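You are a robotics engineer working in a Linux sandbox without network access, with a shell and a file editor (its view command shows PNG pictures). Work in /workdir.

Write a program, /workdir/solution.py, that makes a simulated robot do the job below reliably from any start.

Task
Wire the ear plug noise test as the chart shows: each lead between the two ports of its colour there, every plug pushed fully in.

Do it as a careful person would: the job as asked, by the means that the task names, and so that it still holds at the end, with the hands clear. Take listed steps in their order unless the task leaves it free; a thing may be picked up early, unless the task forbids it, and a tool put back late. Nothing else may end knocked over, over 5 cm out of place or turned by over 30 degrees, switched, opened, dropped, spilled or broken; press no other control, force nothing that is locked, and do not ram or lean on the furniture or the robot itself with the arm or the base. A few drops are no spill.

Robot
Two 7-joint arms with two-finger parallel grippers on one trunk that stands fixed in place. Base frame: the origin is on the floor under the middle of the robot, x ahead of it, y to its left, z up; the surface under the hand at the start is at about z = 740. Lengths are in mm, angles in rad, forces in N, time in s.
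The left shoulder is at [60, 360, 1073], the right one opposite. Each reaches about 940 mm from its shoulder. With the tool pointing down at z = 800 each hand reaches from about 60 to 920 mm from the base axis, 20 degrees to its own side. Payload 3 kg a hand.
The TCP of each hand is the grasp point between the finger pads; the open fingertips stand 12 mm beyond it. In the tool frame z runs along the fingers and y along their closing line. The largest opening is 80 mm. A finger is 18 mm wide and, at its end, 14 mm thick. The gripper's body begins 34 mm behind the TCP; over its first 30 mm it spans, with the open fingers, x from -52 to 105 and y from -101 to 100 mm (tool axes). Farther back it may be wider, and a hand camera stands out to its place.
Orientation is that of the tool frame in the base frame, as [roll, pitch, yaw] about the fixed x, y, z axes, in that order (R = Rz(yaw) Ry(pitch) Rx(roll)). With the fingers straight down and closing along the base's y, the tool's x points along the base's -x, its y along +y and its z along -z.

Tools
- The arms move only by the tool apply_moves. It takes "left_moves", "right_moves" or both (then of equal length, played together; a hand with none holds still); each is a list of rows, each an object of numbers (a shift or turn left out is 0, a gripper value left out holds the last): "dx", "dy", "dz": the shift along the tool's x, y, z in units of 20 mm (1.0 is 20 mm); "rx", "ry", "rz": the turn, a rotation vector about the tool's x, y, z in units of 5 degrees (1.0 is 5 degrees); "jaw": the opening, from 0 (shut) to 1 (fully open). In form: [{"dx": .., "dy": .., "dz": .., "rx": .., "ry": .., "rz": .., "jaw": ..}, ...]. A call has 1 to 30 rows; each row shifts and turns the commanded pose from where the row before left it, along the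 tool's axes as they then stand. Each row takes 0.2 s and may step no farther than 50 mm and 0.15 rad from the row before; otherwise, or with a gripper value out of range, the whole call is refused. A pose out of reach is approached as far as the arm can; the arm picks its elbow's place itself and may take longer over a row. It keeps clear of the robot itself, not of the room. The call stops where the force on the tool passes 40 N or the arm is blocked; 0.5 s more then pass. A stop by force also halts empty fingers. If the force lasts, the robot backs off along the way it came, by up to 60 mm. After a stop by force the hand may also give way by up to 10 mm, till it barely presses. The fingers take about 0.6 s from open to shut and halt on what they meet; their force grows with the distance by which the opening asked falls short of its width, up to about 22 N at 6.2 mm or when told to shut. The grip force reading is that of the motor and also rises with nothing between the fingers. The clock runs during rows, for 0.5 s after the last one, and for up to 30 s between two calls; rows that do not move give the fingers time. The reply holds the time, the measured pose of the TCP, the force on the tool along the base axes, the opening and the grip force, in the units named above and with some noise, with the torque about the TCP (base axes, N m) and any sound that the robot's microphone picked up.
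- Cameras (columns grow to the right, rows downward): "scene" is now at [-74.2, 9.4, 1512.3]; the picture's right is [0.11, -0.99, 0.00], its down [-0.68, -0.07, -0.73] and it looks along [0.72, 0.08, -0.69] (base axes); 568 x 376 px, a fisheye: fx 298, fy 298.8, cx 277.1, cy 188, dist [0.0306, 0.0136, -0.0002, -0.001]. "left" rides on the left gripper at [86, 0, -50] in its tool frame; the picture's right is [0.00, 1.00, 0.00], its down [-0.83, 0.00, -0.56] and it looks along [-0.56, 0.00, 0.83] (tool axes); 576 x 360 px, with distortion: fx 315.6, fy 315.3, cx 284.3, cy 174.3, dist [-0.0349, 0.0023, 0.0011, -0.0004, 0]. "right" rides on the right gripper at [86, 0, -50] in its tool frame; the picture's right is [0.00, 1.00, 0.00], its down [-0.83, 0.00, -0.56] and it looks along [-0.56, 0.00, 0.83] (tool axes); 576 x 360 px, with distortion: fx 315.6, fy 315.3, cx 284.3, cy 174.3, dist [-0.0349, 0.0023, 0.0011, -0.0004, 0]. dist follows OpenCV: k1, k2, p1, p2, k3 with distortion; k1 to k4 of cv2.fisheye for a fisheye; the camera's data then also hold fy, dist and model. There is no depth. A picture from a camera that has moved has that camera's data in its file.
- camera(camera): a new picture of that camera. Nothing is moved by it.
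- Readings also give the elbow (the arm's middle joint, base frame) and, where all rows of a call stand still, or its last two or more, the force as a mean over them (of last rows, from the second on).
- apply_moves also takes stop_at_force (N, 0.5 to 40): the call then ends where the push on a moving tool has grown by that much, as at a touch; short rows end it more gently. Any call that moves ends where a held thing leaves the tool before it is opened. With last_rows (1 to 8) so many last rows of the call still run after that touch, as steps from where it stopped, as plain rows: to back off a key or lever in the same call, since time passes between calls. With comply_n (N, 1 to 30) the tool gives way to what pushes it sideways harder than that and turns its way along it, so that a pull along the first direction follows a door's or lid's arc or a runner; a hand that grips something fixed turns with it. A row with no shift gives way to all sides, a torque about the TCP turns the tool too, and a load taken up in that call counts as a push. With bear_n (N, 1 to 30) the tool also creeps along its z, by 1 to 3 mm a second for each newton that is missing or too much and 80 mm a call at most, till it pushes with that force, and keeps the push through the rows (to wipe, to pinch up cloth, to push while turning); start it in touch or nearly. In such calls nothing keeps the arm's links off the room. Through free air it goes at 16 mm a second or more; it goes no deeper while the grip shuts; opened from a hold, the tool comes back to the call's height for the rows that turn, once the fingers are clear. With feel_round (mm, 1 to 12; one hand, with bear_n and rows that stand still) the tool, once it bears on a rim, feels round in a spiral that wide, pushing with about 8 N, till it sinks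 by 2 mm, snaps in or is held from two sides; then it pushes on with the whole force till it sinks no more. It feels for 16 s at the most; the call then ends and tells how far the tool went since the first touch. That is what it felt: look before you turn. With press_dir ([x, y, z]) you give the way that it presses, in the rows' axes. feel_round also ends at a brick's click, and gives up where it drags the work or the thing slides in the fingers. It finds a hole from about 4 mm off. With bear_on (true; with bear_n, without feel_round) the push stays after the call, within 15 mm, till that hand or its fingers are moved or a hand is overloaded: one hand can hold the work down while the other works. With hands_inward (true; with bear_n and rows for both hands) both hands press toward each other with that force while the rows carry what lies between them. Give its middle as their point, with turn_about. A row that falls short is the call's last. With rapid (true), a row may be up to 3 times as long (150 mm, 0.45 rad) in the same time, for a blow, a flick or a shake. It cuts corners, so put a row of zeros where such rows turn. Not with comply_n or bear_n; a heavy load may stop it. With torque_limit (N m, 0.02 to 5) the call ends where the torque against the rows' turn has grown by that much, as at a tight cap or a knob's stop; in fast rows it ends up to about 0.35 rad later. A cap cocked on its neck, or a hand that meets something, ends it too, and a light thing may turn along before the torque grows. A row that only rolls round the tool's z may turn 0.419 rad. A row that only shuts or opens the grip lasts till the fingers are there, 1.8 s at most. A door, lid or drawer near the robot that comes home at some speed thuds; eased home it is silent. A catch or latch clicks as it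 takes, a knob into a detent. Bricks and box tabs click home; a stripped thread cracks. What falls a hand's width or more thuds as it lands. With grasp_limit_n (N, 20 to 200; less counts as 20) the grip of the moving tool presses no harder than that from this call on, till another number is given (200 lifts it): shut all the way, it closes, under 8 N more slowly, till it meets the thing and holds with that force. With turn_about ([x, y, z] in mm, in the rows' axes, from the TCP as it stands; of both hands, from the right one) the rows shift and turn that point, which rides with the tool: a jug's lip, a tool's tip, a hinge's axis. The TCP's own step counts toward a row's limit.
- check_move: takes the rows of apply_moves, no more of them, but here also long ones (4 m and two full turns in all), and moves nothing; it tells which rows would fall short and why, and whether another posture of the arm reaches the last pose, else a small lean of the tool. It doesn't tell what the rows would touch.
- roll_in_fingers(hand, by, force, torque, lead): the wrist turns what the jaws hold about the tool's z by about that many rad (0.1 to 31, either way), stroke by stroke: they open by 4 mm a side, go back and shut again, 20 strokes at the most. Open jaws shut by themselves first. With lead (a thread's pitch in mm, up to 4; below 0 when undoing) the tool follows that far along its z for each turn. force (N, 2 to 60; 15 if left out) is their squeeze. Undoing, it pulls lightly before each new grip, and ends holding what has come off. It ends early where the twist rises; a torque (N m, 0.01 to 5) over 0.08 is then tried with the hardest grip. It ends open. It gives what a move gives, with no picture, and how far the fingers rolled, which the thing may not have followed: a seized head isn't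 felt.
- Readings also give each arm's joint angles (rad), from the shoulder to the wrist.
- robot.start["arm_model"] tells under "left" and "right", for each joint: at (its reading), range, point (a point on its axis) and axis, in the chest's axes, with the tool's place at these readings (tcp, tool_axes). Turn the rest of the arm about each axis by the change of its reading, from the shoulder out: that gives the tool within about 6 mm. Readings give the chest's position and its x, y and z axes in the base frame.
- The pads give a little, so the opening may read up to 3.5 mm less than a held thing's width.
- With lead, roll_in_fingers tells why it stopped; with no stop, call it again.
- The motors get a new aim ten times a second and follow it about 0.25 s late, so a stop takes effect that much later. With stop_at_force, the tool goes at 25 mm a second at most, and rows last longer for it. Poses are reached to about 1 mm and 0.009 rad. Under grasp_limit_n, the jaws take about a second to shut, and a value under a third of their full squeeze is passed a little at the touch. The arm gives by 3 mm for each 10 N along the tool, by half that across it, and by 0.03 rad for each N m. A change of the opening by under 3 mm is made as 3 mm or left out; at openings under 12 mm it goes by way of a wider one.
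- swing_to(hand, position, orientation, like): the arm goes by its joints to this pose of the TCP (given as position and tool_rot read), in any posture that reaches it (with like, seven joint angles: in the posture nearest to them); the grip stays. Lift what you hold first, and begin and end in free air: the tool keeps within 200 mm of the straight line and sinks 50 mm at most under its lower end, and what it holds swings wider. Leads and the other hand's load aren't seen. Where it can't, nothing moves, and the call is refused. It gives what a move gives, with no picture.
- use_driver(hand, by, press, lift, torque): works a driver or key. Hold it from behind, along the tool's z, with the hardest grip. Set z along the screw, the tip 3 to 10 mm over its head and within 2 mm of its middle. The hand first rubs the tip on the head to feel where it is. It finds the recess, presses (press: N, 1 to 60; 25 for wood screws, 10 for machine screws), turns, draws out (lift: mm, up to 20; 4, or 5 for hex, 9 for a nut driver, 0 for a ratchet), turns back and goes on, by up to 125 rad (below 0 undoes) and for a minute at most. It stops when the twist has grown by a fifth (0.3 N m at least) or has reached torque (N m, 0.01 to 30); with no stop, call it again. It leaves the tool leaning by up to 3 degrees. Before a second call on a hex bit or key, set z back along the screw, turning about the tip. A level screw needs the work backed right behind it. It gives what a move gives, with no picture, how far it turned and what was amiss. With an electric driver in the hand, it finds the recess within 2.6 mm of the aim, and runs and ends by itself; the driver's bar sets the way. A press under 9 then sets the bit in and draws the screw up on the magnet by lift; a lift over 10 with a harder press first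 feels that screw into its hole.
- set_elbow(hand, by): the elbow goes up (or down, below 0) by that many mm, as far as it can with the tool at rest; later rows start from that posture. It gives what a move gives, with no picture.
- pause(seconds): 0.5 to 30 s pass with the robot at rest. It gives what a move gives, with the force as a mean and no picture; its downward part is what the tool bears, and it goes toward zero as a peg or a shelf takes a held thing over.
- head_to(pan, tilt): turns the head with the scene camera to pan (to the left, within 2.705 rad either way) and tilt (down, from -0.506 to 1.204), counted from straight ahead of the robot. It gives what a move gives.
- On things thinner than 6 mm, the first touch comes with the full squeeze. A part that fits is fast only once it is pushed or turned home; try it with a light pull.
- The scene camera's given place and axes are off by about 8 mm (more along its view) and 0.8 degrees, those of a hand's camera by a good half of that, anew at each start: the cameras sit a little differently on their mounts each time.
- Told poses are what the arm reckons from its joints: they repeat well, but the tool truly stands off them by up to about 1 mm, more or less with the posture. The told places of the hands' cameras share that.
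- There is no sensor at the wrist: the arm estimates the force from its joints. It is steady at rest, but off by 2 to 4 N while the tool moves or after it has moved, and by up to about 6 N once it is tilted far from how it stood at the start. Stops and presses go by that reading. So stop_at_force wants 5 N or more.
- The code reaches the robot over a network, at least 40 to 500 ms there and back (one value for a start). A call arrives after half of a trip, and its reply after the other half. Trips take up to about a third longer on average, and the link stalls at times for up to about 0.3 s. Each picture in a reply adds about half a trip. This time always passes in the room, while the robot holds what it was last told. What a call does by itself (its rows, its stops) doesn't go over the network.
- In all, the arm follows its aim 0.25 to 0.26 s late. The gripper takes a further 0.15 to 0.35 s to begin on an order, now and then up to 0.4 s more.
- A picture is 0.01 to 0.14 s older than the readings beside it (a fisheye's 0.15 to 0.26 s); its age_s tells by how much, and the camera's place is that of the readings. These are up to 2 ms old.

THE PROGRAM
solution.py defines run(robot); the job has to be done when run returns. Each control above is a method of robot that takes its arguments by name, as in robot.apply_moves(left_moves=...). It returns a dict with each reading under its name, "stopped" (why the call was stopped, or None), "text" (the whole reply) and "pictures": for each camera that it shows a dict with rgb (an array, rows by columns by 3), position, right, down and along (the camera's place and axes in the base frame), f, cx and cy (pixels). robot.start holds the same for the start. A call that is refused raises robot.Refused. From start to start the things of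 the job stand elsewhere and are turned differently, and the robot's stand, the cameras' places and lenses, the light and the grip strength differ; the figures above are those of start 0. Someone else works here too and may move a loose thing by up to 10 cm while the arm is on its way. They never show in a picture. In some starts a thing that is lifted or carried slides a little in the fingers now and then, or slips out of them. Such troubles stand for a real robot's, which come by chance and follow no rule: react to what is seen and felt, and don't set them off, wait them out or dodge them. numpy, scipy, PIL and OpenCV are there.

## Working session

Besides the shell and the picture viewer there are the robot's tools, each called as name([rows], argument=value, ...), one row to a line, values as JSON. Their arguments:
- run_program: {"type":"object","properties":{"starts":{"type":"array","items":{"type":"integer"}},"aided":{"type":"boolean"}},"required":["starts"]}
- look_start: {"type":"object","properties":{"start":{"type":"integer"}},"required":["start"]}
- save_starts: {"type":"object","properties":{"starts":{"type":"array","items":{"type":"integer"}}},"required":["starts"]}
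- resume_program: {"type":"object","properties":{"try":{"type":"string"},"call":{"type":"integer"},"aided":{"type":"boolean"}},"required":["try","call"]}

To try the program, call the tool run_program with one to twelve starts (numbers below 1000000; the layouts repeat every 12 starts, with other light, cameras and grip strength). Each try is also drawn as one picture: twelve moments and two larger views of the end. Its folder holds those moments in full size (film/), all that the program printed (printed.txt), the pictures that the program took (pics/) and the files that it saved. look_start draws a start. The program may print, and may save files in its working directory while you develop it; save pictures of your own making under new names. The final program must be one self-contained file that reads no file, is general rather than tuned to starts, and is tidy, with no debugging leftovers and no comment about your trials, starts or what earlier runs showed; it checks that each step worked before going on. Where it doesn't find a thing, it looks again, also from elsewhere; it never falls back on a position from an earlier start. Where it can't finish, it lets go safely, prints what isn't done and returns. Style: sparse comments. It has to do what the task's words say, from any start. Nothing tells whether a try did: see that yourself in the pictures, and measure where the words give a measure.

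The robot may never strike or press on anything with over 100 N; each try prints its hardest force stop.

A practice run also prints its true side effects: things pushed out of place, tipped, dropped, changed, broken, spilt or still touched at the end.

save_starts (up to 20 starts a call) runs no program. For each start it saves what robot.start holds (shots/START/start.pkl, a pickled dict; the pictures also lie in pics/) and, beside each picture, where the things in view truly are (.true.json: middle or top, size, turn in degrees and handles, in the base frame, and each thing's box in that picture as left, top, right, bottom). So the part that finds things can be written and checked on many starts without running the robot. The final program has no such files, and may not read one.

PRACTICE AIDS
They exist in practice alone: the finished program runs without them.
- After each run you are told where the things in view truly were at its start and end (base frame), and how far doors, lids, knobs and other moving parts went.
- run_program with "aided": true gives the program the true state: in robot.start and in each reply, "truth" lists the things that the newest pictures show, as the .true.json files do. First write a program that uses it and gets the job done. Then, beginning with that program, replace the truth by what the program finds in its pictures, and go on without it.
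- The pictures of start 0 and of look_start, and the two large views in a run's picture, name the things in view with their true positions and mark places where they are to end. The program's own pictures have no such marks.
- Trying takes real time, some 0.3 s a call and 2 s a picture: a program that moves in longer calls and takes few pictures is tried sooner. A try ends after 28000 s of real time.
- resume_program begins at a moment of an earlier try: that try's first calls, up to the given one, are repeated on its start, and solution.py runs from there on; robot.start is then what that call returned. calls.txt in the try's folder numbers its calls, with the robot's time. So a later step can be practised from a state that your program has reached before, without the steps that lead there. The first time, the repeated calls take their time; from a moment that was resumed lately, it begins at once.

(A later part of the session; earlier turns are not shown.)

```bash
cd /workdir; sed -n 284,386p src/i_job.py; cat src/g_hand.py
```

```text
        """The plug to go on with and what to do with it; first come those that the next lead would shut in."""
        table = self.table
        log('options', [(p.colour[0], round(float(self.bench.left(p.middle))), round(float(self.bench.out(p.middle))), round(p.deg), int(self.covers(p.colour)), int(table.enclosed(p))) for p in table.plugs])  #DBG
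        self.order = sorted({p.colour for p in table.plugs}, key=self.turn)
        for colour in list(self.order):
            options = [(p, self.plan(p)) for p in table.plugs if p.colour == colour]
            options = [option for option in options if option[1] is not None]
            if options:
                best, later = min(options, key=lambda option: self.effort(*option)), table.without(colour).with_arches([colour])
                fetching = best[1].lay and not best[1].regrip
                for plug in sorted(table.plugs, key=lambda p: self.covers(p.colour)):
                    waits = plug.colour == colour or fetching and table.lies_on(colour, plug.colour)
                    if not waits and len(self.tried[plug.colour]) < 5 and shut_in(table, later, plug):
                        hold = self.plan(plug)
                        if hold is not None:
                            return plug, hold
                return best
            self.order.append(self.order.pop(0))
        return None

    def look_closer(self, plug, hold):
        """Looks down on the plug and on where the fingers are to go; gives the plug and the hold on it anew."""
        pose = hold.pose
        spot = (plug.middle + 2 * pose.place) / 3
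        for height in range(110, 260, 15):
            above = Pose(at_height(spot + (80 - 0.55 * height) * heading(pose.deg), TABLE + height), pose.deg, 10.0)
            if clearance(self.bench, *above, 80) > 25:
                break
        close = TableMap(self.bench, self.table.views, self.look(above, 80))
        dump(self, 'close', close)  #DBG
        near = [p for p in close.plugs if p.colour == plug.colour and p.score
                and np.linalg.norm(p.middle - plug.middle) < (12 if plug.score else 60)]
        if near:
            self.table, plug = close, near[0]
        # A plug that is half hidden or lies askew can still be moved by its cable.
        fresh = self.plan(plug if near else plug._replace(score=0))
        if fresh is None or not near and close.at(close.gaps[plug.colour], fresh.pose.place) > 3:
            self.tried[plug.colour].append(pose.place)
            raise Setback(f"the {plug.colour} lead can't be taken where it was meant to be")
        return plug, fresh

    def reach_down(self, pose, opening):
        """Brings the open fingers down to a pose, feeling for the table and for what lies on it."""
        hand = self.hand
        height = next((h for h in range(45, 200, 15) if clearance(self.bench, pose.place + h * UP, *pose[1:], 80) > 25), 200)
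        self.travel(shifted(pose, max(height, 90) * UP), opening)
        hand.go(shifted(pose, height * UP))
        if not hand.feel((22 - height) * UP, 9, step=10):
            hand.settle(shifted(pose, 20 * UP))
            hand.feel(-22.5 * UP, 6, step=3, ease=9.6)
        log('  down: off', hand.place - pose.place)  #DBG
        if hand.place[2] > pose.place[2] + 2.6:
            raise Setback("the fingers met something above the table")
        if pose.place[2] > TABLE + fingertip_drop(pose.tilt) + 1:
            hand.settle(pose._replace(place=at_height(pose.place, max(pose.place[2], hand.place[2] + 0.5))))

    def carry(self, way, colour, slack=CABLE_LENGTH - 65):
        """Follows poses with a lead in hand, cutting corners that its plugged end would not allow."""
        fixed, last, poses = anchor(self.bench, colour), self.hand.pose, []
        for pose in way:
            parts = int(np.linalg.norm(pose.place - last.place) / 25) + 1
            for f in np.arange(1, parts + 1) / parts:
                place = last.place + f * (pose.place - last.place)
                if fixed is not None:
                    tether = max(slack, np.linalg.norm(self.hand.place - fixed))
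                    flat = at_height(place - fixed, 0)
                    allowed = np.sqrt(max(tether**2 - (place[2] - fixed[2]) ** 2, 1))
                    place = place - flat * max(0, 1 - allowed / (np.linalg.norm(flat) + 1e-6))
                poses.append(Pose(place, wrist_turn(last.deg) + f * (wrist_turn(pose.deg) - wrist_turn(last.deg)),
                                  last.tilt + f * (pose.tilt - last.tilt)))
            last = pose
        self.hand.tow(poses + way[-1:])

    def lane(self, start, goal, colour):
        """Poses from `start` to `goal` that keep off the faces and go round the leads already in place."""
        bench = self.bench
        ends = bench.left(start.place), bench.left(goal.place)
        passed = sum(s.filled and s.colour != colour and min(ends) < bench.left(s.place) < max(ends) for s in bench.sockets)
        least = (180 if passed else 125) + max(bench.out(d.face) for d in bench.devices)
        way = [p._replace(place=bench.point(bench.left(p.place), max(least, bench.out(p.place)), p.place[2])) for p in (start, goal)]
        fixed = anchor(bench, colour)
        if fixed is not None and passed > 2 and abs(ends[0] - bench.left(fixed)) > 130:
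            wide = bench.left(fixed) + np.clip(ends[0] - bench.left(fixed), -130, 130)
            way.insert(1, start._replace(place=bench.point(wide, 310, start.place[2])))
        return [start, *way, goal]

    def take(self, width, colour):
        if not -3.6 < self.hand.grip(0) - width < 0.8:
            raise Setback(f"the {colour} lead is not in the fingers")

    def fetch(self, plug, pinch):
        """Lifts a plug and lays it where it can be gripped for its socket; the fingers end loose around it."""
        hand, bench, lay, overhang = self.hand, self.bench, pinch.lay, max(pinch.overhang, 0)
        d = lay.deg + 180 * (not pinch.forward); q = lay.place + (pinch.overhang + 25) * heading(d); log('  lay', plug.colour, 'at (%.0f, %.0f, %.0f)' % (bench.left(q), bench.out(q), wrap(d)), 'regrip' * bool(pinch.regrip))  #DBG
        log('  pinch', bench.left(pinch.pose.place).round(), bench.out(pinch.pose.place).round(), 'deg %.0f tilt %d open %.0f over %d fwd %s cost %.1f' % (pinch.pose[1:] + pinch[2:6]))  #DBG
        self.take(pinch.width, plug.colour)
        if pinch.regrip:
            lay = lay._replace(place=at_height(lay.place, pinch.pose.place[2] + 1.5))
        hanging = overhang + RELIEF + BODY + self.socket_for(plug).kind.pin
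        height = min(35 + hanging * (0.45 + overhang / 250), 150)
        if anchor(bench, plug.colour) is not None:
            height = min(height, 0.6 * (CABLE_LENGTH - overhang - 65))
        ahead = heading(lay.deg + 180 * (not pinch.forward)) * (0.45 * overhang + 10)


Pose = namedtuple("Pose", "place deg tilt")

SHOULDER = np.array([60.0, 360.0, 1073.0])
WRIST_RANGE = (-195.0, 88.0)


def wrist_turn(deg):
    """The same bearing, counted so that the wrist never turns through its stop."""
    return wrap(deg - np.mean(WRIST_RANGE)) + np.mean(WRIST_RANGE)


def within_reach(places, degs, tilts):
    wrists = places - 215 * tool(degs, tilts)[..., 2]
    degs = wrist_turn(degs)
    return (degs > WRIST_RANGE[0]) & (degs < WRIST_RANGE[1]) & (np.linalg.norm(wrists - SHOULDER, axis=-1) < 790)


def shifted(pose, by):
    return pose._replace(place=pose.place + by)


def fingertip_drop(tilt):
    return 12 * np.cos(np.radians(tilt)) + 9 * np.abs(np.sin(np.radians(tilt)))


def hand_outline(opening):
    """Points on the gripper, its side box, its camera and the wrist, in tool axes."""
    def spread(sections, ys):
        return [(x, y, z) for x, z in sections for y in ys]

    half = opening / 2
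    ring = np.radians(np.arange(0, 360, 20))
    return np.array(spread([(-20, -34), (-10, -34), (0, -34), (10, -34), (20, -34), (-30, -70), (30, -70), (-30, -100)],
                           np.linspace(-101, 101, 25))
                    + spread([(-52, -41), (-36, -41), (-52, -63), (-52, -85)], np.linspace(-20, 20, 5))
                    + spread([(93, -48), (105, -67), (72, -62), (87, -82), (55, -90)], (-15, 0, 15))
                    + spread([(-9, 12), (9, 12), (-10, -3), (10, -3)], (-half - 15, -half, half, half + 15))
                    + spread([(-11, -18), (11, -18)], (-half - 26, -half - 13, -half, half, half + 13, half + 26))
                    + [(45 * np.cos(a), 45 * np.sin(a), z) for a in ring for z in (-112, -140, -170)])


def clearance(bench, places, degs, tilts, opening):
    """The gap between the hand at each of these poses and the devices with their plugs."""
    points = np.asarray(places)[..., None, :] + hand_outline(opening) @ np.swapaxes(tool(degs, tilts), -1, -2)
    return bench.distance(points).min(-1)


class Hand:
    def __init__(self, robot, side):
        self.robot, self.side, self.reply = robot, side, robot.start
        self.aim = self.place, self.axes
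        self.pose = Pose(self.place, bearing(np.cross(self.axes[:, 1], UP)), 0.0)
        self.snaps = 0

    def read(self, name):
        return np.array(self.reply[f"{self.side}_{name}"], float)

    @property
    def place(self):
        return self.read("position")

    @property
    def axes(self):
        return Rotation.from_euler("xyz", self.read("tool_rot")).as_matrix()

    @property
    def opening(self):
        return float(self.read("opening"))

    def rows(self, poses, step, turn=0.14):
        (place, axes), last, rows = self.aim, self.pose._replace(place=self.aim[0]), []
        for pose in poses:
            sweep = wrist_turn(pose.deg) - wrist_turn(last.deg)
            parts = int(np.ceil(max(np.linalg.norm(pose.place - last.place) / step,
                                    np.radians(np.hypot(sweep, pose.tilt - last.tilt)) / turn, 1)))
            for f in np.arange(1, parts + 1) / parts:
                shift = last.place + f * (pose.place - last.place) - place
                goal = tool(last.deg + f * sweep, last.tilt + f * (pose.tilt - last.tilt))
                spin = Rotation.from_matrix(axes.T @ goal).as_rotvec()
                pieces = int(np.linalg.norm(spin) / (turn + 0.005)) + 1
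                for _ in range(pieces):
                    numbers = np.concatenate([axes.T @ shift / 20, np.degrees(spin) / 5]) / pieces
                    rows.append(dict(zip(("dx", "dy", "dz", "rx", "ry", "rz"), numbers.tolist())))
                    place, axes = place + shift / pieces, axes @ Rotation.from_rotvec(spin / pieces).as_matrix()
            last = pose
        return rows

    def play(self, rows, **options):
        for i in range(0, len(rows), 30):
            self.reply = self.robot.apply_moves(**{f"{self.side}_moves": rows[i:i + 30]}, **options)
            log('   play', len(rows), options, self.place, 'F', self.read('contact_force'), 'op', self.opening, 'q', self.read('joint angles'), self.reply.get('heard', ''), str(self.reply['stopped'] or '').replace('the force on the tool changed by as much as was asked','TOUCH')[:260], quiet=True)  #DBG
            self.snaps += "snap" in str(self.reply.get("heard"))
            if self.reply["stopped"]:
                return False
        return True

    def can_reach(self, pose):
        rows = self.rows([pose], 150, 0.4)
        return "fall short" not in self.robot.check_move(**{f"{self.side}_moves": rows})["text"]

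    def go(self, *poses, opening=None, step=45):
        """Moves through free air; raises Setback if the hand doesn't get there."""
        for _ in range(3):
            rows = self.rows(poses, step)
            if opening is not None:
                rows[0]["jaw"] = opening / 80
            arrived = self.play(rows)
            self.pose, poses = poses[-1], poses[-1:]
            self.aim = self.pose.place, tool(self.pose.deg, self.pose.tilt)
            turned_off = Rotation.from_matrix(self.axes.T @ self.aim[1]).magnitude()
            if arrived and np.linalg.norm(self.place - self.pose.place) < 2.2 and turned_off < 0.02:
                return
            self.aim = self.place, self.axes
            if not arrived:
                break
        self.stay()
        raise Setback("the hand did not get to where it was sent")

    def stay(self):
        """Takes the measured pose as the one to go on from."""
        deg = bearing(np.cross(self.axes[:, 1], UP))
        self.aim = self.place, self.axes
        self.pose = Pose(self.place, deg, np.degrees(np.arctan2(self.axes[:, 2] @ heading(deg), -self.axes[2, 2])))

    def tow(self, poses):
        """Moves slowly with a lead in hand; if that pulls twice at the same spot, backs off and raises Setback."""
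        way, done, last_stop = [self.pose, *poses], 0, np.full(3, np.inf)
        while not self.play(self.rows(way[done + 1:] or way[-1:], 26), stop_at_force=9):
            self.stay()
            done += int(np.argmin([np.linalg.norm(pose.place - self.place) for pose in way[done:]]))
            if self.opening < 0.5:
                raise Setback("the lead slipped out of the fingers")
            if np.linalg.norm(self.place - last_stop) < 20:
                self.go(way[max(done - 2, 0)], step=12)
                raise Setback("the lead is caught on something")
            last_stop = self.place
        self.pose, self.aim = way[-1], (way[-1].place, tool(way[-1].deg, way[-1].tilt))
        if np.linalg.norm(self.place - self.pose.place) > 2.2:
            self.stay()
            self.go(way[-1], step=20)

    def swing(self, pose, rolled=False):
        """Goes to a pose by the joints and tells whether the arm could.

        It ends with the elbow up, or else `rolled` over, in which posture the fingers can point farther ahead."""
        azimuth, axes = np.radians(bearing(pose.place - SHOULDER)), tool(pose.deg, pose.tilt)
        like = [-azimuth, 0.1, 0.0, 2.0, 0.0, 1.3, np.radians(wrist_turn(pose.deg)) - azimuth]
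        if rolled:
            like = [-azimuth - 1.2, 1.2, 1.1, 2.2, -2.4, 0.8, 1.3]
        try:
            self.reply = self.robot.swing_to(hand=self.side, position=pose.place.tolist(), like=like,
                                             orientation=Rotation.from_matrix(axes).as_euler("xyz").tolist())
        except self.robot.Refused as e:
            log('   swing refused', e)  #DBG
            return False
        log('   swing', self.place - pose.place, np.degrees(Rotation.from_matrix(self.axes.T @ axes).as_rotvec()), 'q', self.read('joint angles'), self.reply['stopped'] or '')  #DBG
        if self.reply["stopped"]:
            self.stay()
            return False
        self.aim, self.pose = (pose.place, axes), pose
        return True

    def settle(self, pose):
        """Goes to a pose and takes out what the arm's own tracking leaves over."""
        self.go(pose, step=20)
        for _ in range(3):
            if np.linalg.norm(self.place - pose.place) > 0.5:
                self.aim = self.place, self.aim[1]
                self.go(pose)

    def feel(self, by, force, step=2.0, ease=0.0):
        """Moves straight, creeping over the last `ease` mm, until the push has grown by `force`; tells whether it did."""
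        start, shares = self.aim[0], 1 - np.linspace(ease, 0, int(ease / 0.7) + 1) / np.linalg.norm(by)
        free = self.play(self.rows([self.pose._replace(place=start + f * by) for f in shares], step), stop_at_force=force)
        done = 1.0 if free else (self.place - start) @ by / (by @ by)
        self.aim = start + done * by, self.aim[1]
        self.pose = self.pose._replace(place=self.aim[0])
        return not free

    def grip(self, opening):
        self.play([{"jaw": opening / 80}])
        return self.opening
```

```bash
cd /workdir; cat src/e_map.py src/d_bench.py
```

```text
# A plug that doesn't show has a score of 0, and about `unseen` mm of its cable don't show either.
Plug = namedtuple("Plug", "colour middle deg score cable unseen", defaults=[0])


def outline_score(view, colour, middles, degs, radius):
    """How well level plug bodies at these poses fit the edge of their colour in a picture (1 at best)."""
    axis = heading(degs)[:, None]
    sight = (middles - view.eye)[:, None]
    side = np.cross(axis, sight)
    side /= np.linalg.norm(side, axis=2, keepdims=True)
    rim = np.cross(side, axis)
    rim *= -np.sign(np.sum(rim * sight, 2, keepdims=True) * np.sum(axis * sight, 2, keepdims=True) + 1e-9)
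    run, arc = np.linspace(-0.9, 0.9, 8), np.radians(np.linspace(25, 155, 6))
    on_axis = np.concatenate([run, run, np.ones(6), -np.ones(6)])[:, None]
    on_side = np.concatenate([np.ones(8), -np.ones(8), np.cos(arc), np.cos(arc)])[:, None]
    on_rim = np.concatenate([np.zeros(16), np.sin(arc), -np.sin(arc)])[:, None]
    outward = np.where(np.abs(on_axis) == 1, on_axis * axis, on_side * side)
    edge = middles[:, None] + on_axis * BODY / 2 * axis + radius * (on_side * side + on_rim * rim)
    steps = np.array([0.5, 1.2, 2.2, 3.4])
    points = edge[:, :, None] + outward[:, :, None] * np.concatenate([-steps, steps])[:, None]
    cover = np.clip(tint(view.sample(view.chroma, points), colour) / 0.6, 0, 1)
    return (cover[..., :4] - cover[..., 4:]).mean((1, 2))


def fit_plug(view, colour, start, radius):
    """Middle, bearing of the pin and score of the plug that lies near `start`."""
    middle, deg = at_height(start, TABLE + radius), 0.0
    for shift, turns in ((3.0, np.arange(0, 180, 15)), (1.5, 5 * np.arange(-2, 3)), (0.5, 2 * np.arange(-2, 3)),
                         (0.2, 0.7 * np.arange(-2, 3))):
        dx, dy, turn = (g.ravel() for g in np.meshgrid(np.arange(-2, 3), np.arange(-2, 3), turns))
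        middles = middle + shift * np.column_stack([dx, dy, 0 * dx])
        scores = outline_score(view, colour, middles, deg + turn, radius)
        middle, deg = middles[scores.argmax()], deg + turn[scores.argmax()]

    def tail(d):
        """Evidence of the dark relief and of the cable on the side that `d` points to."""
        cable = lattice(middle, heading(d + 90), np.arange(-7, 7.1), heading(d), np.arange(28, 40, 2.0))
        relief = lattice(middle, heading(d + 90), np.arange(-2.5, 2.6), heading(d), np.arange(18, 23.0))
        return tint(view.sample(view.chroma, cable), colour).max(1).mean() - 0.6 * view.sample(view.log, relief).mean()

    return middle, wrap(deg + 180 * (tail(deg) > tail(deg + 180))), scores.max()


def fit_seated(view, socket):
    """How a plug in a socket is off its known seat (mm outward, mm leftward, degrees), and the score of that fit."""
    deg, off = socket.device.deg, np.zeros(3)
    for ranges in ((np.arange(-14, 34, 2), np.arange(-24, 25, 2), (-14, -7, 0, 7, 14)), [np.arange(-2, 2.1, 0.5)] * 2 + [range(-6, 7, 2)]):
        offs = off + np.array(list(product(*ranges)))
        middles = socket.out(BODY / 2) + offs[:, :2] @ np.array([-heading(deg), heading(deg + 90)])
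        scores = outline_score(view, socket.colour, middles, deg + offs[:, 2], socket.kind.radius)
        off = offs[scores.argmax()]
    return off, scores.max()


def fit_held(view, colour, centre, deg, radius):
    """Middle of the rear face of a plug that is seen from behind near `centre`, and the score of that fit."""
    arc, steps = np.radians(np.arange(-40, 221, 10)), np.array([0.25, 0.6, 1.1])
    spokes = np.outer(np.cos(arc), heading(deg + 90)) + np.outer(np.sin(arc), UP)
    rim = spokes[:, None] * (radius + np.concatenate([-steps, steps]))[:, None]
    grid = np.array(list(product(range(-4, 5), repeat=3))) @ np.array([3 * heading(deg), 0.8 * heading(deg + 90), UP])
    for scale in (1.0, 0.3, 0.08):
        centres = centre + scale * grid
        cover = np.clip(tint(view.sample(view.chroma, centres[:, None, None] + rim), colour) / 0.6, 0, 1)
        scores = (cover[..., :3] - cover[..., 3:]).mean((1, 2))
        centre = centres[scores.argmax()]
    return centre, scores.max()


class TableMap:
    """The leads as they lie before the devices, at 1 mm a cell, from a row of pictures and maybe a `close` one."""

    def __init__(self, bench, views, close=None):
        self.bench, self.views = bench, views
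        self.corner = np.array([-520.0, -40.0])
        self.points = lattice(bench.point(*self.corner, TABLE + 3), heading(bench.deg + 90), np.arange(1040),
                              -heading(bench.deg), np.arange(400))
        self.sources = views + ([close] if close else [])
        chromas = np.array([view.sample(view.chroma, self.points) for view in self.sources])
        shown = np.array([view.shows(self.points) for view in self.sources])
        distances = np.array([np.where(seen & ~self.hidden(view), np.linalg.norm(self.points - view.eye, axis=2), np.inf)
                              for view, seen in zip(self.sources, shown)])
        self.source, self.seen = distances.argmin(0), np.isfinite(distances.min(0))
        c = np.take_along_axis(chromas, self.source[None, ..., None], 0)[0] * self.seen[..., None]
        narrow = stand_out(c, 51)
        self.tints = {k: np.minimum(tint(narrow, k), tint(c, k)) for k in PIGMENTS}
        aloft = np.zeros(self.seen.shape, bool)
        for colour in {s.colour for s in bench.sockets if s.filled}:
            layers = tint(chromas[:len(views)], colour) * shown[:len(views)]
            flat = np.where(shown[:len(views)].sum(0) > 1, cv2.dilate(self.match(layers, (0, 3, 6)), np.ones((3, 3))), 1)
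            flat = np.minimum(self.tints[colour], flat)
            raised = self.match(layers * (self.gap_to(flat > 0.3) > 4), range(9, 42, 3)) * (bench.out(self.points) > 30)
            self.tints[colour] = np.maximum(flat, raised)
            aloft |= raised > 0.3
        self.plugs = [p for colour in PIGMENTS for p in self.find_plugs(colour)]
        self.gaps = {k: self.gap_to(self.cells_of(k)) for k in PIGMENTS}
        self.gap_aloft, self.gap_busy = self.gap_to(aloft), self.gap_to(np.zeros_like(aloft))
        wired = [k for k in PIGMENTS if all(s.filled for s in bench.pair(k))]
        self.loops = {k: self.gap_to_hull(np.vstack([self.attached(k)] + [s.place for s in bench.pair(k)])) for k in wired}

    def match(self, layers, heights):
        """Where two of the pictures' layers agree on a thing at one of these heights."""
        matches = []
        for height in heights:
            warped = []
            for view, layer in zip(self.views, layers):
                scale = 1 / (1 - height / (view.eye[2] - TABLE - 3))
                warp = np.column_stack([scale * np.eye(2), (1 - scale) * self.cell(view.eye)])
                warped.append(cv2.warpAffine(layer, warp, layer.shape[::-1], flags=cv2.INTER_LINEAR | cv2.WARP_INVERSE_MAP))
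            matches.append(np.sort(warped, 0)[-2])
        return np.max(matches, 0)

    def cell(self, points):
        return np.stack([self.bench.left(points), self.bench.out(points)], -1) - self.corner

    def at(self, image, points):
        return lookup(image, self.cell(points))

    def draw(self, mask, points):
        cv2.fillConvexPoly(mask, cv2.convexHull(np.round(self.cell(points)).astype(np.int32)), 1)

    def hidden(self, view):
        mask = np.zeros(self.points.shape[:2], np.uint8)
        for block in self.bench.blocks():
            rays = block.corners() - view.eye
            self.draw(mask, view.eye + rays * ((TABLE - view.eye[2]) / np.minimum(rays[:, 2], -20))[:, None])
        return cv2.dilate(mask, np.ones((5, 5), np.uint8)) > 0

    def footprint(self, plugs):
        mask = np.zeros(self.points.shape[:2], np.uint8)
        for plug in plugs:
            kind = self.bench.pair(plug.colour)[0].kind
            for back, front, half in ((-BODY / 2, BODY / 2, kind.radius), (-BODY / 2 - RELIEF, BODY / 2 + kind.pin, 3.5)):
                self.draw(mask, lattice(plug.middle, heading(plug.deg), [back, front],
                                        heading(plug.deg + 90), [-half, half]).reshape(-1, 3))
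        return mask > 0

    def trail(self, points, width):
        mask = np.zeros(self.seen.shape, np.uint8)
        return cv2.polylines(mask, [np.round(self.cell(points)).astype(np.int32)], False, 1, width) > 0

    def coloured(self, colour):
        labels, _ = ndimage.label(self.tints[colour] > 0.24, np.ones((3, 3)))
        return (np.bincount(labels.ravel()) > 25)[labels] & (labels > 0)

    def cells_of(self, colour):
        plugs = [p for p in self.plugs if p.colour == colour]
        return np.any([self.coloured(colour), self.footprint(plugs)] + [self.trail(p.cable, 2) for p in plugs], 0)

    def attached(self, colour):
        """Points of a wired lead, without stray specks of its colour."""
        labels, _ = ndimage.label(self.gaps[colour] < 12)
        return self.points[(self.gaps[colour] == 0) & (np.bincount(labels.ravel())[labels] > 2000)]

    @staticmethod
    def gap_to(mask):
        return np.minimum(cv2.distanceTransform((~mask).astype(np.uint8), cv2.DIST_L2, 5), 500)

    def gap_to_plugs(self, but=None):
        return self.gap_to(self.footprint([p for p in self.plugs if but is None or p.middle is not but.middle]))

    def gap_to_hull(self, points):
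        mask = np.zeros(self.seen.shape, np.uint8)
        self.draw(mask, points)
        return self.gap_to(mask > 0)

    def gap_to_loops(self, colour):
        """Distance from the wired leads that this one is too short to be linked with, and from what they enclose."""
        return np.min([np.full(self.seen.shape, 500, np.float32)]
                      + [gap for k, gap in self.loops.items() if self.bench.span(k, colour) > 130], 0)

    def enclosed(self, plug):
        """How many points of a plug's cable lie in or behind such a loop: they must be drawn out from under it."""
        inside = self.at(self.gap_to_loops(plug.colour), np.vstack([plug.middle, plug.cable[:55]])) < 2
        return inside.nonzero()[0].max() + 1 if inside.any() else 0

    def gap(self, but=None):
        """Distance of each cell from the nearest lead, leaving out the one of colour `but`."""
        return np.min([g for colour, g in self.gaps.items() if colour != but], 0)

    def limits(self):
        """The least and the greatest (left, out) for laying a plug: somewhat beyond the leads, but short of the table's edges."""
        cells = self.cell(np.vstack([self.lead(p.colour) for p in self.plugs] + [s.out(60) for s in self.bench.sockets]))
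        (near, inner), (far, outer) = cells.min(0).astype(int), cells.max(0).astype(int)
        shades = np.array([view.sample(view.log, self.points) for view in self.sources])

        def steps(axis):
            contrast = np.abs(ndimage.correlate1d(shades, np.repeat([0.25, 0, -0.25], [4, 9, 4]), axis))
            return np.where(self.seen, np.take_along_axis(contrast, self.source[None], 0)[0], 1)

        def room(profile, most):
            return np.argmax(np.append(profile[10:most], 1) > 0.25)

        front, ends = np.percentile(steps(1)[:, near:far], 70, 1), np.percentile(steps(2)[inner + 40:outer], 70, 0)
        return (self.corner + (near - room(ends[near::-1], 70), inner),
                self.corner + (far + room(ends[far:], 150), outer + room(front[outer:], 70)))

    def with_arches(self, colours):
        """The map as it will be once these leads hang from their sockets."""
        table = copy(self)
        table.bench, table.gaps, table.loops = deepcopy(self.bench), dict(self.gaps), dict(self.loops)
        for colour in colours:
            arch = self.bench.arch(colour)
            band = self.trail(arch, 20)
            table.gaps[colour] = np.minimum(self.gaps.get(colour, np.inf), self.gap_to(band))
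            table.gap_busy, table.loops[colour] = np.minimum(table.gap_busy, table.gaps[colour]), self.gap_to_hull(arch)
            table.gap_aloft = np.minimum(table.gap_aloft, self.gap_to(band & (self.bench.out(self.points) < 135)))
            for socket in table.bench.pair(colour):
                socket.filled = True
        return table

    def without(self, colour):
        table = copy(self)
        table.plugs = [p for p in self.plugs if p.colour != colour]
        table.gaps = {k: gap for k, gap in self.gaps.items() if k != colour}
        return table

    def mate(self, plug):
        return next((p for p in self.plugs if p.colour == plug.colour and p.middle is not plug.middle), None)

    def lead(self, colour):
        """Points of a loose lead, 1 mm apart."""
        cables = [np.vstack([p.middle, p.cable[:75]]) for p in self.plugs if p.colour == colour]
        return np.vstack([c[:-1] + f * np.diff(c, axis=0) for c in cables for f in (0, 0.25, 0.5, 0.75)])

    def lies_on(self, top, colour):
        points = self.lead(colour)
        return (self.at(self.tints[top], points) > np.maximum(self.at(self.tints[colour], points), 0.25)).sum() >= 3

    def find_plugs(self, colour):
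        pair = self.bench.pair(colour)
        rows, cols = peaks(cv2.GaussianBlur(np.clip(self.tints[colour] / 0.6, 0, 1), (0, 0), 4.5), 21, 0.42)
        found = []
        for r, k in zip(rows[:7], cols[:7]):
            if self.seen[r, k]:
                found.append(fit_plug(self.sources[self.source[r, k]], colour, self.points[r, k], pair[0].kind.radius))
        plugs = []
        for middle, deg, score in sorted(found, key=lambda f: -f[2]):
            if score > 0.42 and self.bench.margin(middle) > -22 and all(np.linalg.norm(middle - p.middle) > 11 for p in plugs):
                plugs.append(Plug(colour, middle, deg, score, self.trace(colour, middle, deg)))
        seated = [s for s in pair if s.filled]
        if len(plugs) + len(seated) == 1:
            plugs += self.hidden_plug(colour, [plugs[0].middle] * 2 if plugs else [seated[0].out(50), seated[0].out(90)])
        return plugs[:len(pair) - len(seated)]

    def hidden_plug(self, colour, start):
        """Follows a lead from its known end as far as it shows; gives a list of the plug supposed to be there."""
        shown = self.coloured(colour)
        way, disc = self.gap_to(shown) < 9, cv2.getStructuringElement(cv2.MORPH_ELLIPSE, (9, 9))
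        front = reached = self.trail(np.array(start), 50) & way
        length = 0
        while front.any():
            last, front = front, (cv2.dilate(reached.astype(np.uint8), disc) > 0) & way & ~reached
            reached, length = reached | front, length + 4
        if length < 60:
            return []
        cable = self.points[shown & reached]
        end = cable[np.linalg.norm(cable - self.points[last][0], axis=1).argmin()]
        deg = bearing(end - cable[np.linalg.norm(cable - end, axis=1) < 25].mean(0))
        cable = self.trace(colour, end + (BODY / 2 + RELIEF) * heading(deg), deg)
        return [Plug(colour, end, deg, 0, cable[8:], max(CABLE_LENGTH - 30 - length, 0))] if len(cable) > 14 else []

    def trace(self, colour, middle, deg):
        """Points of the cable, 4 mm apart, from the end of a plug's relief on."""
        image = cv2.GaussianBlur(np.minimum(self.tints[colour], 0.8), (0, 0), 1.0)
        deg, turns, ahead = deg + 180, np.arange(-30, 31, 2.0), np.arange(3.0, 16.0, 2.0)
        path, blind = [at_height(middle + (BODY / 2 + RELIEF) * heading(deg), TABLE + CABLE_RADIUS)], 0
        while len(path) < CABLE_LENGTH / 4 and blind < 6:
            support = self.at(image, path[-1] + heading(deg + turns)[:, None] * ahead[:, None]).mean(1)
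            best = np.argmax(support - 0.002 * np.abs(turns))
            deg += turns[best]
            path.append(path[-1] + 4 * heading(deg))
            blind = 0 if self.at(image, path[-1]) > 0.15 else blind + 1
        return np.array(path[:len(path) - blind])


class Socket:
    def __init__(self, device, name, offset, kind):
        self.device, self.offset, self.kind = device, offset, kind
        self.name = f"{device.name} {name}"
        self.colour, self.filled, self.home = None, False, False
        self.plug_off = np.zeros(3)

    @property
    def place(self):
        return self.device.face + self.offset * heading(self.device.deg + 90)

    def out(self, mm):
        return self.place - mm * heading(self.device.deg)


class Device:
    def __init__(self, name, width, depth, height, sockets):
        self.name, self.width, self.depth, self.height = name, width, depth, height
        self.sockets = [Socket(self, *s) for s in sockets]
        self.face, self.deg = None, None

    @property
    def block(self):
        return Block(self.face, self.deg, self.width, self.depth, TABLE, TABLE + self.height)


class Block(namedtuple("Block", "front deg width depth low high")):
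    """An upright box, given by the middle of its front and the bearing into it."""

    def distance(self, points):
        """How far points are from the box, or from the column beneath it; negative inside."""
        q = points - self.front
        side = np.abs(q @ heading(self.deg + 90)) - self.width / 2
        deep = np.abs(q @ heading(self.deg) - self.depth / 2) - self.depth / 2
        return np.maximum(np.maximum(side, deep), points[..., 2] - self.high)

    def corners(self):
        return np.array([at_height(self.front + s * self.width / 2 * heading(self.deg + 90) + d * heading(self.deg), z)
                         for s in (-1, 1) for d in (0, self.depth) for z in (self.low, self.high)])


class Bench:
    """The row of devices; `middle` lies on the line of their faces and `deg` is the bearing into them."""

    def __init__(self, middle, deg):
        self.middle, self.deg, self.limits = middle, deg, None
        self.devices = [Device(*d) for d in DEVICES]
        self.sockets = [s for d in self.devices for s in d.sockets]

    def point(self, left, out, z):
        return at_height(self.middle + left * heading(self.deg + 90) - out * heading(self.deg), z)

    def left(self, points):
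        return (points - self.middle) @ heading(self.deg + 90)

    def out(self, points):
        return (self.middle - points) @ heading(self.deg)

    def margin(self, points):
        """How far points are inside the limits toward the table's near end and its front edge."""
        low, high = self.limits or ((-np.inf, 0), (0, np.inf))
        return np.minimum(self.left(points) - low[0], high[1] - self.out(points))

    def align(self):
        """Lays the row's line through the sockets."""
        places = np.array([s.place for s in self.sockets])
        self.deg -= np.degrees(np.arctan(np.polyfit(self.left(places), -self.out(places), 1)[0]))
        along = self.left(places)
        self.middle = self.point((along.min() + along.max()) / 2, self.out(places).mean(), TABLE)

    def blocks(self):
        found = [d.block for d in self.devices if d.face is not None]
        chart, reach = Block(self.point(0, -95, TABLE), self.deg, 700, 100, TABLE, TABLE + 400), BODY + RELIEF
        return found + [chart] + [Block(s.out(reach), s.device.deg, 17, reach, s.place[2] - 8.5, s.place[2] + 8.5)
                                  for s in self.sockets if s.filled]

    def distance(self, points):
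        return np.min([block.distance(points) for block in self.blocks()], 0)

    def pair(self, colour):
        return [s for s in self.sockets if s.colour == colour]

    def span(self, colour, other):
        """The least distance between the sockets of two leads."""
        return min(np.linalg.norm(s.place - t.place) for s, t in product(self.pair(colour), self.pair(other)))

    def arch(self, colour):
        """Points of the half ellipse that a lead makes between its sockets."""
        a, b = (s.out(BODY + RELIEF) for s in self.pair(colour))
        angles, depth = np.linspace(0, np.pi, 30)[:, None], 2 * CABLE_LENGTH / np.pi - np.linalg.norm(a - b) / 2
        return (a + b) / 2 + np.cos(angles) * (a - b) / 2 - np.sin(angles) * depth * heading(self.deg)
```

```bash
cd /workdir; cat src/a_geom.py src/b_sock.py src/c_row.py src/f_chart.py; cat dev/ed.py dev/build.py dev/t31.py dev/sum.py
```

```text
"""Wire the ear plug noise test: four leads, eight plugs, as the chart shows."""
from collections import Counter, defaultdict, namedtuple
from contextlib import suppress
from copy import copy, deepcopy
from itertools import product

import cv2
import numpy as np
from scipy import ndimage
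from scipy.optimize import least_squares
from scipy.spatial.distance import pdist
from scipy.spatial.transform import Rotation

UP = np.array([0.0, 0.0, 1.0])
TABLE = 740.0
SOCKET_HEIGHT = 40.5
RING = 10.0
BODY = 30.0
RELIEF = 10.0
CABLE_RADIUS = 2.2
CABLE_LENGTH = 390.0

Kind = namedtuple("Kind", "radius pin")
JACK, MINI, POWER = Kind(7.5, 30.0), Kind(6.0, 14.0), Kind(6.0, 10.0)

# Name, width, depth, height and sockets (name, place to the left of the middle, plug), from left to right.
DEVICES = (
    ("speaker", 90, 100, 153, (("INPUT", 0, MINI),)),
    ("test ears", 130, 100, 94, (("LEFT", 30, JACK), ("RIGHT", -30, JACK))),
    ("level meter", 220, 108, 118, (("TONE", 78, MINI), ("LEFT", 26, JACK), ("RIGHT", -26, JACK), ("POWER", -78, POWER))),
    ("battery pack", 90, 110, 88, (("POWER", 0, POWER),)),
)

# Hue, hue tolerance (degrees) and full strength in log chroma.
PIGMENTS = {"red": (35, 18, 1.3), "yellow": (84, 11, 1.6), "green": (172, 28, 0.62), "blue": (243, 22, 1.1)}


class Setback(Exception):
    """A step did not work; the job goes on from a new look."""


np.set_printoptions(precision=1, suppress=True, linewidth=200)  #DBG
def log(*a, quiet=False):  #DBG
    with open('log.txt', 'a') as f: print(*a, file=f)  #DBG
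def heading(deg):
    a = np.radians(deg)
    return np.stack([np.cos(a), np.sin(a), np.zeros_like(a)], -1)


def bearing(v):
    return float(np.degrees(np.arctan2(v[1], v[0])))


def wrap(deg):
    return (deg + 180.0) % 360.0 - 180.0


def at_height(p, z):
    return np.array([p[0], p[1], z], float)


def tool(deg, tilt):
    """Tool axes with the fingers leaning by `tilt` toward the bearing `deg`, the camera trailing."""
    angles = np.stack(np.broadcast_arrays(deg, np.negative(tilt)), -1)
    return Rotation.from_euler("ZY", angles, degrees=True).as_matrix() @ np.diag([-1.0, 1.0, -1.0])


def chroma(rgb):
    """Colour without brightness, taking the lighter half of the picture as grey."""
    r, g, b = np.moveaxis(np.log(cv2.GaussianBlur(rgb, (0, 0), 0.7) + 4), -1, 0)
    c = np.dstack([0.866 * (r - g), (r + g) / 2 - b])
    return c - np.median(c[g >= np.median(g)], 0)


def stand_out(c, width):
    """Chroma less that of the surroundings, so that only narrow things keep theirs."""
    coded = np.clip(c * 100 + 128, 0, 255).astype(np.uint8)
    return c - (np.dstack([cv2.medianBlur(coded[..., i].copy(), width) for i in (0, 1)]) - 127.5) / 100


def tint(c, colour):
    """How strongly the chroma `c` shows a colour: about 1 on it, 0.3 at its edge."""
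    hue, tolerance, full = PIGMENTS[colour]
    off = np.abs(wrap(np.degrees(np.arctan2(c[..., 1], c[..., 0])) - hue))
    return (np.hypot(c[..., 0], c[..., 1]) / full * np.clip(3 - 2 * off / tolerance, 0, 1)).astype(np.float32)


class View:
    """A picture with its camera; `mount` is the shared correction of the camera's told place."""

    def __init__(self, pic, mount):
        self.pic, self.mount = pic, mount
        self.rgb = np.asarray(pic["rgb"], np.float32)
        self.log = np.log(cv2.GaussianBlur(self.rgb.mean(2), (0, 0), 0.6) + 8)
        self.chroma = chroma(self.rgb)
        self.told = np.array(pic["position"], float)
        self.told_axes = Rotation.from_matrix(np.column_stack([pic["right"], pic["down"], pic["along"]])).as_matrix()
        self.dist = np.array(pic["dist"], float)
        self.fisheye = pic["model"] == "fisheye"
        self.K = np.array([[pic["f"], 0, pic["cx"]], [0, pic["fy"], pic["cy"]], [0, 0, 1]], float)

    @property
    def eye(self):
        return self.told + self.told_axes @ self.mount[:3]

    @property
    def axes(self):
        return self.told_axes @ Rotation.from_rotvec(self.mount[3:]).as_matrix()

    def project(self, points):
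        q = (np.asarray(points, float) - self.eye) @ self.axes
        x, y, z, k = q[..., 0], q[..., 1], q[..., 2], self.dist
        if self.fisheye:
            r = np.maximum(np.hypot(x, y), 1e-9)
            t = np.arctan2(r, z)
            s = t * (1 + t**2 * (k[0] + t**2 * (k[1] + t**2 * (k[2] + t**2 * k[3])))) / r
            a, b = x * s, y * s
        else:
            z = np.maximum(z, 0.3 * np.hypot(x, y) + 1e-3)
            x, y = x / z, y / z
            r2 = np.minimum(x * x + y * y, 3.0)
            s = 1 + r2 * (k[0] + r2 * (k[1] + r2 * k[4]))
            a = x * s + 2 * k[2] * x * y + k[3] * (r2 + 2 * x * x)
            b = y * s + k[2] * (r2 + 2 * y * y) + 2 * k[3] * x * y
        return np.stack([self.K[0, 0] * a + self.K[0, 2], self.K[1, 1] * b + self.K[1, 2]], -1)

    def rays(self, pixels):
        undistort = cv2.fisheye.undistortPoints if self.fisheye else cv2.undistortPoints
        xy = undistort(np.asarray(pixels, float).reshape(-1, 1, 2), self.K, self.dist)[:, 0]
        d = np.column_stack([xy, np.ones(len(xy))]) @ self.axes.T
        return d / np.linalg.norm(d, axis=1, keepdims=True)

    def on_plane(self, pixels, point, normal):
        d = self.rays(pixels)
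        return self.eye + d * ((point - self.eye) @ normal / (d @ normal))[:, None]

    def shows(self, points, margin=4):
        """True where points fall in the picture, clear of the band that the fingers may cover."""
        u, v = np.moveaxis(self.project(points), -1, 0)
        h, w = self.log.shape
        return (u > margin) & (u < w - margin) & (v > margin) & (v < (h if self.fisheye else 0.77 * h) - margin)

    def sample(self, image, points):
        return lookup(image, self.project(points))


def lookup(image, pixels):
    flat = np.asarray(pixels, np.float32).reshape(-1, 2)
    padded = np.zeros((-(-len(flat) // 1024) * 1024, 2), np.float32)
    padded[:len(flat)] = flat
    out = cv2.remap(image, padded.reshape(-1, 1024, 2), None, cv2.INTER_LINEAR, borderMode=cv2.BORDER_REPLICATE)
    return out.reshape((-1,) + image.shape[2:])[:len(flat)].reshape(pixels.shape[:-1] + image.shape[2:])


def lattice(origin, ex, xs, ey, ys):
    return origin + np.asarray(xs)[None, :, None] * ex + np.asarray(ys)[:, None, None] * ey


def ring_score(view, centres, deg):
    """How much each point looks like the middle of a socket on an upright face (about 1 at best)."""
    mid = view.project(centres)
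    side, up = view.project(centres + heading(deg + 90)) - mid, view.project(centres + UP) - mid
    total = 0
    for t in np.arange(20) * np.pi / 10:
        spoke = side * np.cos(t) + up * np.sin(t)
        core, small, wide, gap, rim = (lookup(view.log, mid + r * spoke) for r in (0.5, 2.6, 3.9, 7.4, RING))
        total = total + 1.2 * np.tanh((rim - gap) / 0.1) + 0.8 * np.tanh((np.maximum(small, wide) - np.maximum(gap, core)) / 0.1)
    return total / 40


def ring_centre(view, centre, deg):
    """The pixel about which the socket near `centre` is most nearly round, and how round that is."""
    t = np.arange(60) * np.pi / 30
    spokes = np.cos(t)[:, None] * heading(deg + 90) + np.sin(t)[:, None] * UP
    radii = np.arange(1.0, 12.6, 0.25)
    for _ in range(8):
        points = centre + spokes[:, None] * radii[:, None]
        polar = view.sample(view.log, points)
        polar = polar - ndimage.gaussian_filter1d(polar, 6, axis=1, mode="nearest")
        profile = np.median(polar, 0)
        slope = np.gradient(profile, radii)
        likeness = polar @ profile / (np.linalg.norm(polar, axis=1) * np.linalg.norm(profile) + 1e-9)
        shift = -(polar @ slope) / (np.maximum(polar @ profile / (profile @ profile + 1e-9), 0.5) * (slope @ slope) + 1e-9)
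        weight = np.clip(likeness - 0.3, 0.01, 1) * view.shows(points[:, -1], 0)
        design = np.column_stack([np.cos(t), np.sin(t), np.ones(len(t))])
        fit = np.zeros(3)
        for _ in range(3):
            w = weight / np.sqrt(1 + ((shift - design @ fit) / 0.4) ** 2)
            fit = np.linalg.lstsq(design * w[:, None], shift * w, rcond=None)[0]
        centre = centre + np.clip(fit[0], -1, 1) * heading(deg + 90) + np.clip(fit[1], -1, 1) * UP
    return view.project(centre), float(np.percentile(likeness, 45))


def find_rings(view, origin, deg, across, deep, z):
    """Pixels of the sockets in a picture, searched for at height z round `origin`."""
    points = lattice(at_height(origin, z), heading(deg + 90), np.arange(-across, across, 0.9),
                     heading(deg), np.arange(-deep, deep, 1.5))
    seen = view.shows(points, 14) & ((points - view.eye) @ heading(deg) > 60)
    if not seen.any():
        return []
    score = np.zeros(seen.shape)
    score[seen] = ring_score(view, points[seen], deg)
    peaks = (score == ndimage.maximum_filter(score, 25)) & (score > 0.4)
    return [ring_centre(view, p, deg) + (s,) for p, s in zip(points[peaks], score[peaks])]



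def peaks(image, spacing, least):
    """Rows and columns of the local maxima, strongest first."""
    rows, cols = np.nonzero((image == ndimage.maximum_filter(image, spacing)) & (image > least))
    order = np.argsort(-image[rows, cols])
    return rows[order], cols[order]


def rough_layout(view):
    """Middle of the leads and the bearing across them, away from the robot, from a head picture."""
    points = lattice(UP * (TABLE + 6), heading(0), np.arange(150, 1100, 2.0), heading(90), np.arange(-900, 900, 2.0))
    c = cv2.GaussianBlur(view.sample(view.chroma, points), (0, 0), 2.0)
    narrow, pairs = stand_out(c, 21), []
    for colour in PIGMENTS:
        strength = np.minimum(tint(narrow, colour), tint(c, colour)) * view.shows(points)
        rows, cols = peaks(strength, 15, 0.12)
        spots = list(zip(points[rows[:4], cols[:4]], strength[rows[:4], cols[:4]]))
        ends = [(min(sa, sb), a, b) for i, (a, sa) in enumerate(spots) for b, sb in spots[:i]
                if 250 < np.linalg.norm(a - b) < 520]
        if ends:
            pairs.append(max(ends, key=lambda e: e[0])[1:])
    if len(pairs) < 2:
        return None
    pairs = np.array(pairs)
    middles, spans = pairs.mean(1), pairs[:, 0] - pairs[:, 1]
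    spans /= np.linalg.norm(spans, axis=1, keepdims=True)
    alike = (np.abs(spans @ spans.T) > 0.8) & (np.linalg.norm(middles[:, None] - middles, axis=2) < 230)
    group = alike[alike.sum(1).argmax()]
    if group.sum() < 2:
        return None
    middle, across = middles[group].mean(0), np.linalg.svd(spans[group, :2])[2][1]
    return at_height(middle, TABLE), bearing(across * np.sign(across @ middle[:2]))


def sighted(sightings):
    """The places of sockets, each from a single (view, pixel) sighting."""
    return np.array([view.on_plane(pixel, UP * (TABLE + SOCKET_HEIGHT), UP)[0] for view, pixel in sightings]).reshape(-1, 3)


def level(sightings, mount):
    """Shifts the camera's `mount` up or down until the sightings of each socket fall together."""
    def bunching(height):
        mount[1] = height
        return np.exp(-(pdist(sighted(sightings)) / 9) ** 2).sum()

    mount[1] = max(mount[1] + np.arange(-18, 19, 1.5), key=bunching)


def gather(sightings):
    """Groups sightings by socket; gives each group with its place."""
    groups = []
    for (view, pixel), place in zip(sightings, sighted(sightings)):
        gaps = [np.linalg.norm(np.mean(g[1], 0) - place) for g in groups]
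        if not gaps or min(gaps) > 25:
            groups.append(([], []))
            gaps.append(0)
        seen, places = groups[int(np.argmin(gaps))]
        seen.append((view, pixel))
        places.append(place)
    return [(seen, np.mean(places, 0)) for seen, places in groups if len(seen) > 1]


def adjust(groups, mount=None):
    """Places of the sockets that best explain the sightings; refines the camera's `mount` too, if given."""
    free = 0 if mount is None else 6

    def errors(x):
        if free:
            mount[:] = x[:6]
        places = x[free:].reshape(-1, 3)
        pixels = [view.project(place) - pixel for (seen, _), place in zip(groups, places) for view, pixel in seen]
        priors = [(places[:, 2] - TABLE - SOCKET_HEIGHT) / 1.5, x[:free] / np.repeat([12, 0.02], 3)[:free]]
        return np.concatenate(pixels + priors)

    start = np.concatenate(([mount] if free else []) + [place for _, place in groups])
    best = least_squares(errors, start, loss="soft_l1", f_scale=0.6, x_scale="jac").x
    errors(best)
    return best[free:].reshape(-1, 3)


def face_bearing(views, middle, width, guess):
    """The bearing into a device's face at which its print agrees best between the views."""
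    views = [v for v in views if v.shows(middle, 20)]
    xs, zs = np.arange(4 - width / 2, width / 2 - 4, 0.6), np.arange(-35, 30, 0.6)

    def agreement(deg):
        points = lattice(middle, heading(deg + 90), xs, UP, zs)
        prints = []
        for view in views:
            patch = view.sample(view.log, points)
            patch = cv2.GaussianBlur(patch, (0, 0), 1.0) - cv2.GaussianBlur(patch, (0, 0), 3.5)
            patch = np.tanh(patch / 0.06) * view.shows(points)
            prints.append(patch.ravel() / (np.linalg.norm(patch) + 1e-9))
        return np.sum(np.sum(prints, 0) ** 2)

    for step in (3.0, 0.5):
        tries = guess + step * np.arange(-7, 8)
        guess = tries[np.argmax([agreement(deg) for deg in tries])]
    return guess


def read_chart(view, bench):
    """The colours of the chart's ports from left to right, or None if they aren't all seen."""
    points = lattice(bench.point(0, -130, TABLE), heading(bench.deg + 90), np.arange(400, -400, -1.0), UP, np.arange(170, 420.0))
    c = view.sample(view.chroma, points)
    narrow, seen = stand_out(c, 41), view.shows(points)
    strength = {k: cv2.GaussianBlur(np.minimum(tint(narrow, k), tint(c, k)) * seen, (0, 0), 2.5) for k in PIGMENTS}
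    dots = []
    for colour, image in strength.items():
        rows, cols = peaks(image, 21, 0.15)
        dots += [(k, r, colour) for r, k in zip(rows[:2], cols[:2])]
    if len(dots) < len(bench.sockets):
        return None
    cols, rows, colours = zip(*sorted(dots))
    in_line = np.abs(np.polyval(np.polyfit(cols, rows, 1), cols) - rows).max() < 6
    fitting = len({(colour, s.kind) for colour, s in zip(colours, bench.sockets)}) == len(PIGMENTS)
    return colours if in_line and fitting else None
def sub(f,a,b,n=1):
    s=open(f).read(); assert s.count(a)>=1,(f,a); assert n!=1 or s.count(a)==1,(f,a,s.count(a)); open(f,'w').write(s.replace(a,b))
def between(f,start,end,new):
    s=open(f).read(); i=s.index(start); j=s.index(end,i) if end else len(s); open(f,'w').write(s[:i]+new+s[j:])
A,E,D,G,H,J='src/a_geom.py','src/e_map.py','src/d_bench.py','src/g_hand.py','src/h_plan.py','src/i_job.py'
import glob,sys,re,pickle
import numpy as np
src=''.join(open(f).read() for f in sorted(glob.glob('/workdir/src/*.py')))
if 'final' in sys.argv: src=''.join(l for l in src.splitlines(True) if '#DBG' not in l)
if 'resume' in sys.argv:
    run,n=sys.argv[2],int(sys.argv[3]); r=glob.glob('/workdir/runs/%s*'%run)[0]
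    st=pickle.load(open(glob.glob(r+'/map%02d*.pkl'%n)[0],'rb'))
    mount=st.get('mount'); mount=eval(re.findall(r'mount (\[.*\])',open(r+'/log.txt').read())[-1]) if mount is None else mount.tolist()
    fs=[f for f in sorted(glob.glob(r+'/pics/*.png'),key=lambda f:int(f.split('/')[-1].split('_')[0])) if not f.split('/')[-1].startswith('000')]
    print('resume',r.split('/')[-1],'at call',fs[st['views'][2]-1].split('/')[-1])
    src=src.replace('        self.prepare()\n','        restore(self)\n')+'''
def restore(job):
    job.mount[:] = %r; b = job.bench = Bench(np.array(%r), %r); job.hand.stay()
    for d, (f, deg) in zip(b.devices, %r): d.face, d.deg = np.array(f), deg
    for s, (c, f, h) in zip(b.sockets, %r): s.colour, s.filled, s.home = c, f, h
    b.limits = tuple(np.array(x) for x in %r)
'''%(mount,st['middle'].tolist(),float(st['deg']),[(f.tolist(),float(d)) for f,d in st['devices']],[(c,bool(f),bool(h)) for c,f,h in st['sockets']],[x.tolist() for x in st['limits']])
compile(src,'solution.py','exec')
open('/workdir/solution.py','w').write(src); print(len(src.splitlines()),'lines')
# what would the job choose at these maps?  t31.py run n n ...
exec(open('/workdir/dev/off.py').read())
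import time
class H:
    def can_reach(self,p): return True
def job_at(run,n):
    b,views,st=state(run,n)
    M=TableMap(b,views[:3],views[3] if len(views)>3 else None)
    J=Job.__new__(Job); J.bench,J.table,J.hand=b,M,H()
    J.failures,J.presses,J.tried=Counter(),Counter(),defaultdict(list); J.order=st.get('order',[st.get('wiring')])
    return J
def say(J,c):
    b=J.bench
    if c is None: return 'NONE'
    p,st=c; t='%s(%.0f,%.0f)'%(p.colour,b.left(p.middle),b.out(p.middle))
    if st.lay:
        lay=st.lay; d=lay.deg+180*(not st.forward); q=lay.place+(st.overhang+25)*heading(d)
        return 'fetch %s over %d tilt %d cost %.1f %s to (%.0f,%.0f,%.0f)'%(t,st.overhang,st.pose.tilt,st.cost,'REGRIP'*bool(st.regrip),b.left(q),b.out(q),wrap(d-b.deg))
    return 'grip %s skew %.0f tilt %d behind %d -> %s'%(t,wrap(st.pose.deg-p.deg),st.pose.tilt,st.overhang+40,J.socket_for(p).name)
if __name__=='__main__':
  ims=[]
  for a in sys.argv[1:]:
    if '_' in a: run=a; continue
    t=time.time(); J=job_at(run,int(a)); c=J.choose(); b,M=J.bench,J.table
    print(run,a,' '.join('%s(%.0f,%.0f)%s%s'%(p.colour[0],b.left(p.middle),b.out(p.middle),'?'*(not p.score),'E%d'%M.enclosed(p) if M.enclosed(p) else '') for p in M.plugs),'|',''.join(k[0] for k in J.order),say(J,c),'%.1fs'%(time.time()-t))
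    im=drawmap(M); I=lambda p: tuple(int(round(x)) for x in M.cell(p))
    for g in M.loops.values(): im[(g>0)&(g<1.5)]=(255,0,255)
    if c and c[1].lay:
        st=c[1]; d=st.lay.deg+180*(not st.forward); q=st.lay.place+(st.overhang+25)*heading(d)
        cv2.circle(im,I(st.pose.place),8,(255,0,255),2); cv2.arrowedLine(im,I(q-25*heading(d)),I(q+25*heading(d)),(0,255,255),2)
    cv2.putText(im,run[4:]+' '+a,(150,330),0,0.7,(255,255,255),2); ims.append(im[:340,130:1000])
  save('/tmp/m.png',cv2.resize(tile(ims,2),None,fx=.8,fy=.8,interpolation=cv2.INTER_AREA))
import sys,glob,re
for d in sys.argv[1:]:
    for r in sorted(glob.glob('/workdir/runs/%s*'%d)):
        print('==',r.split('/')[-1])
        for l in open(r+'/log.txt'):
            l=l.rstrip().replace('np.float64','')
            if l.startswith('   play') and ('40 N' in l or 'blocked' in l): print(l[:260])
            elif l.startswith('   swing refused'): print(l[:200])
            elif l.startswith(('   play','  picture','   swing','  inspect ','MAP','  down')) and 'closer' not in l: continue
            else: print(re.sub(r' +',' ',l).replace("'",'')[:330])
        print(open(r+'/printed.txt').read()[-700:])
```

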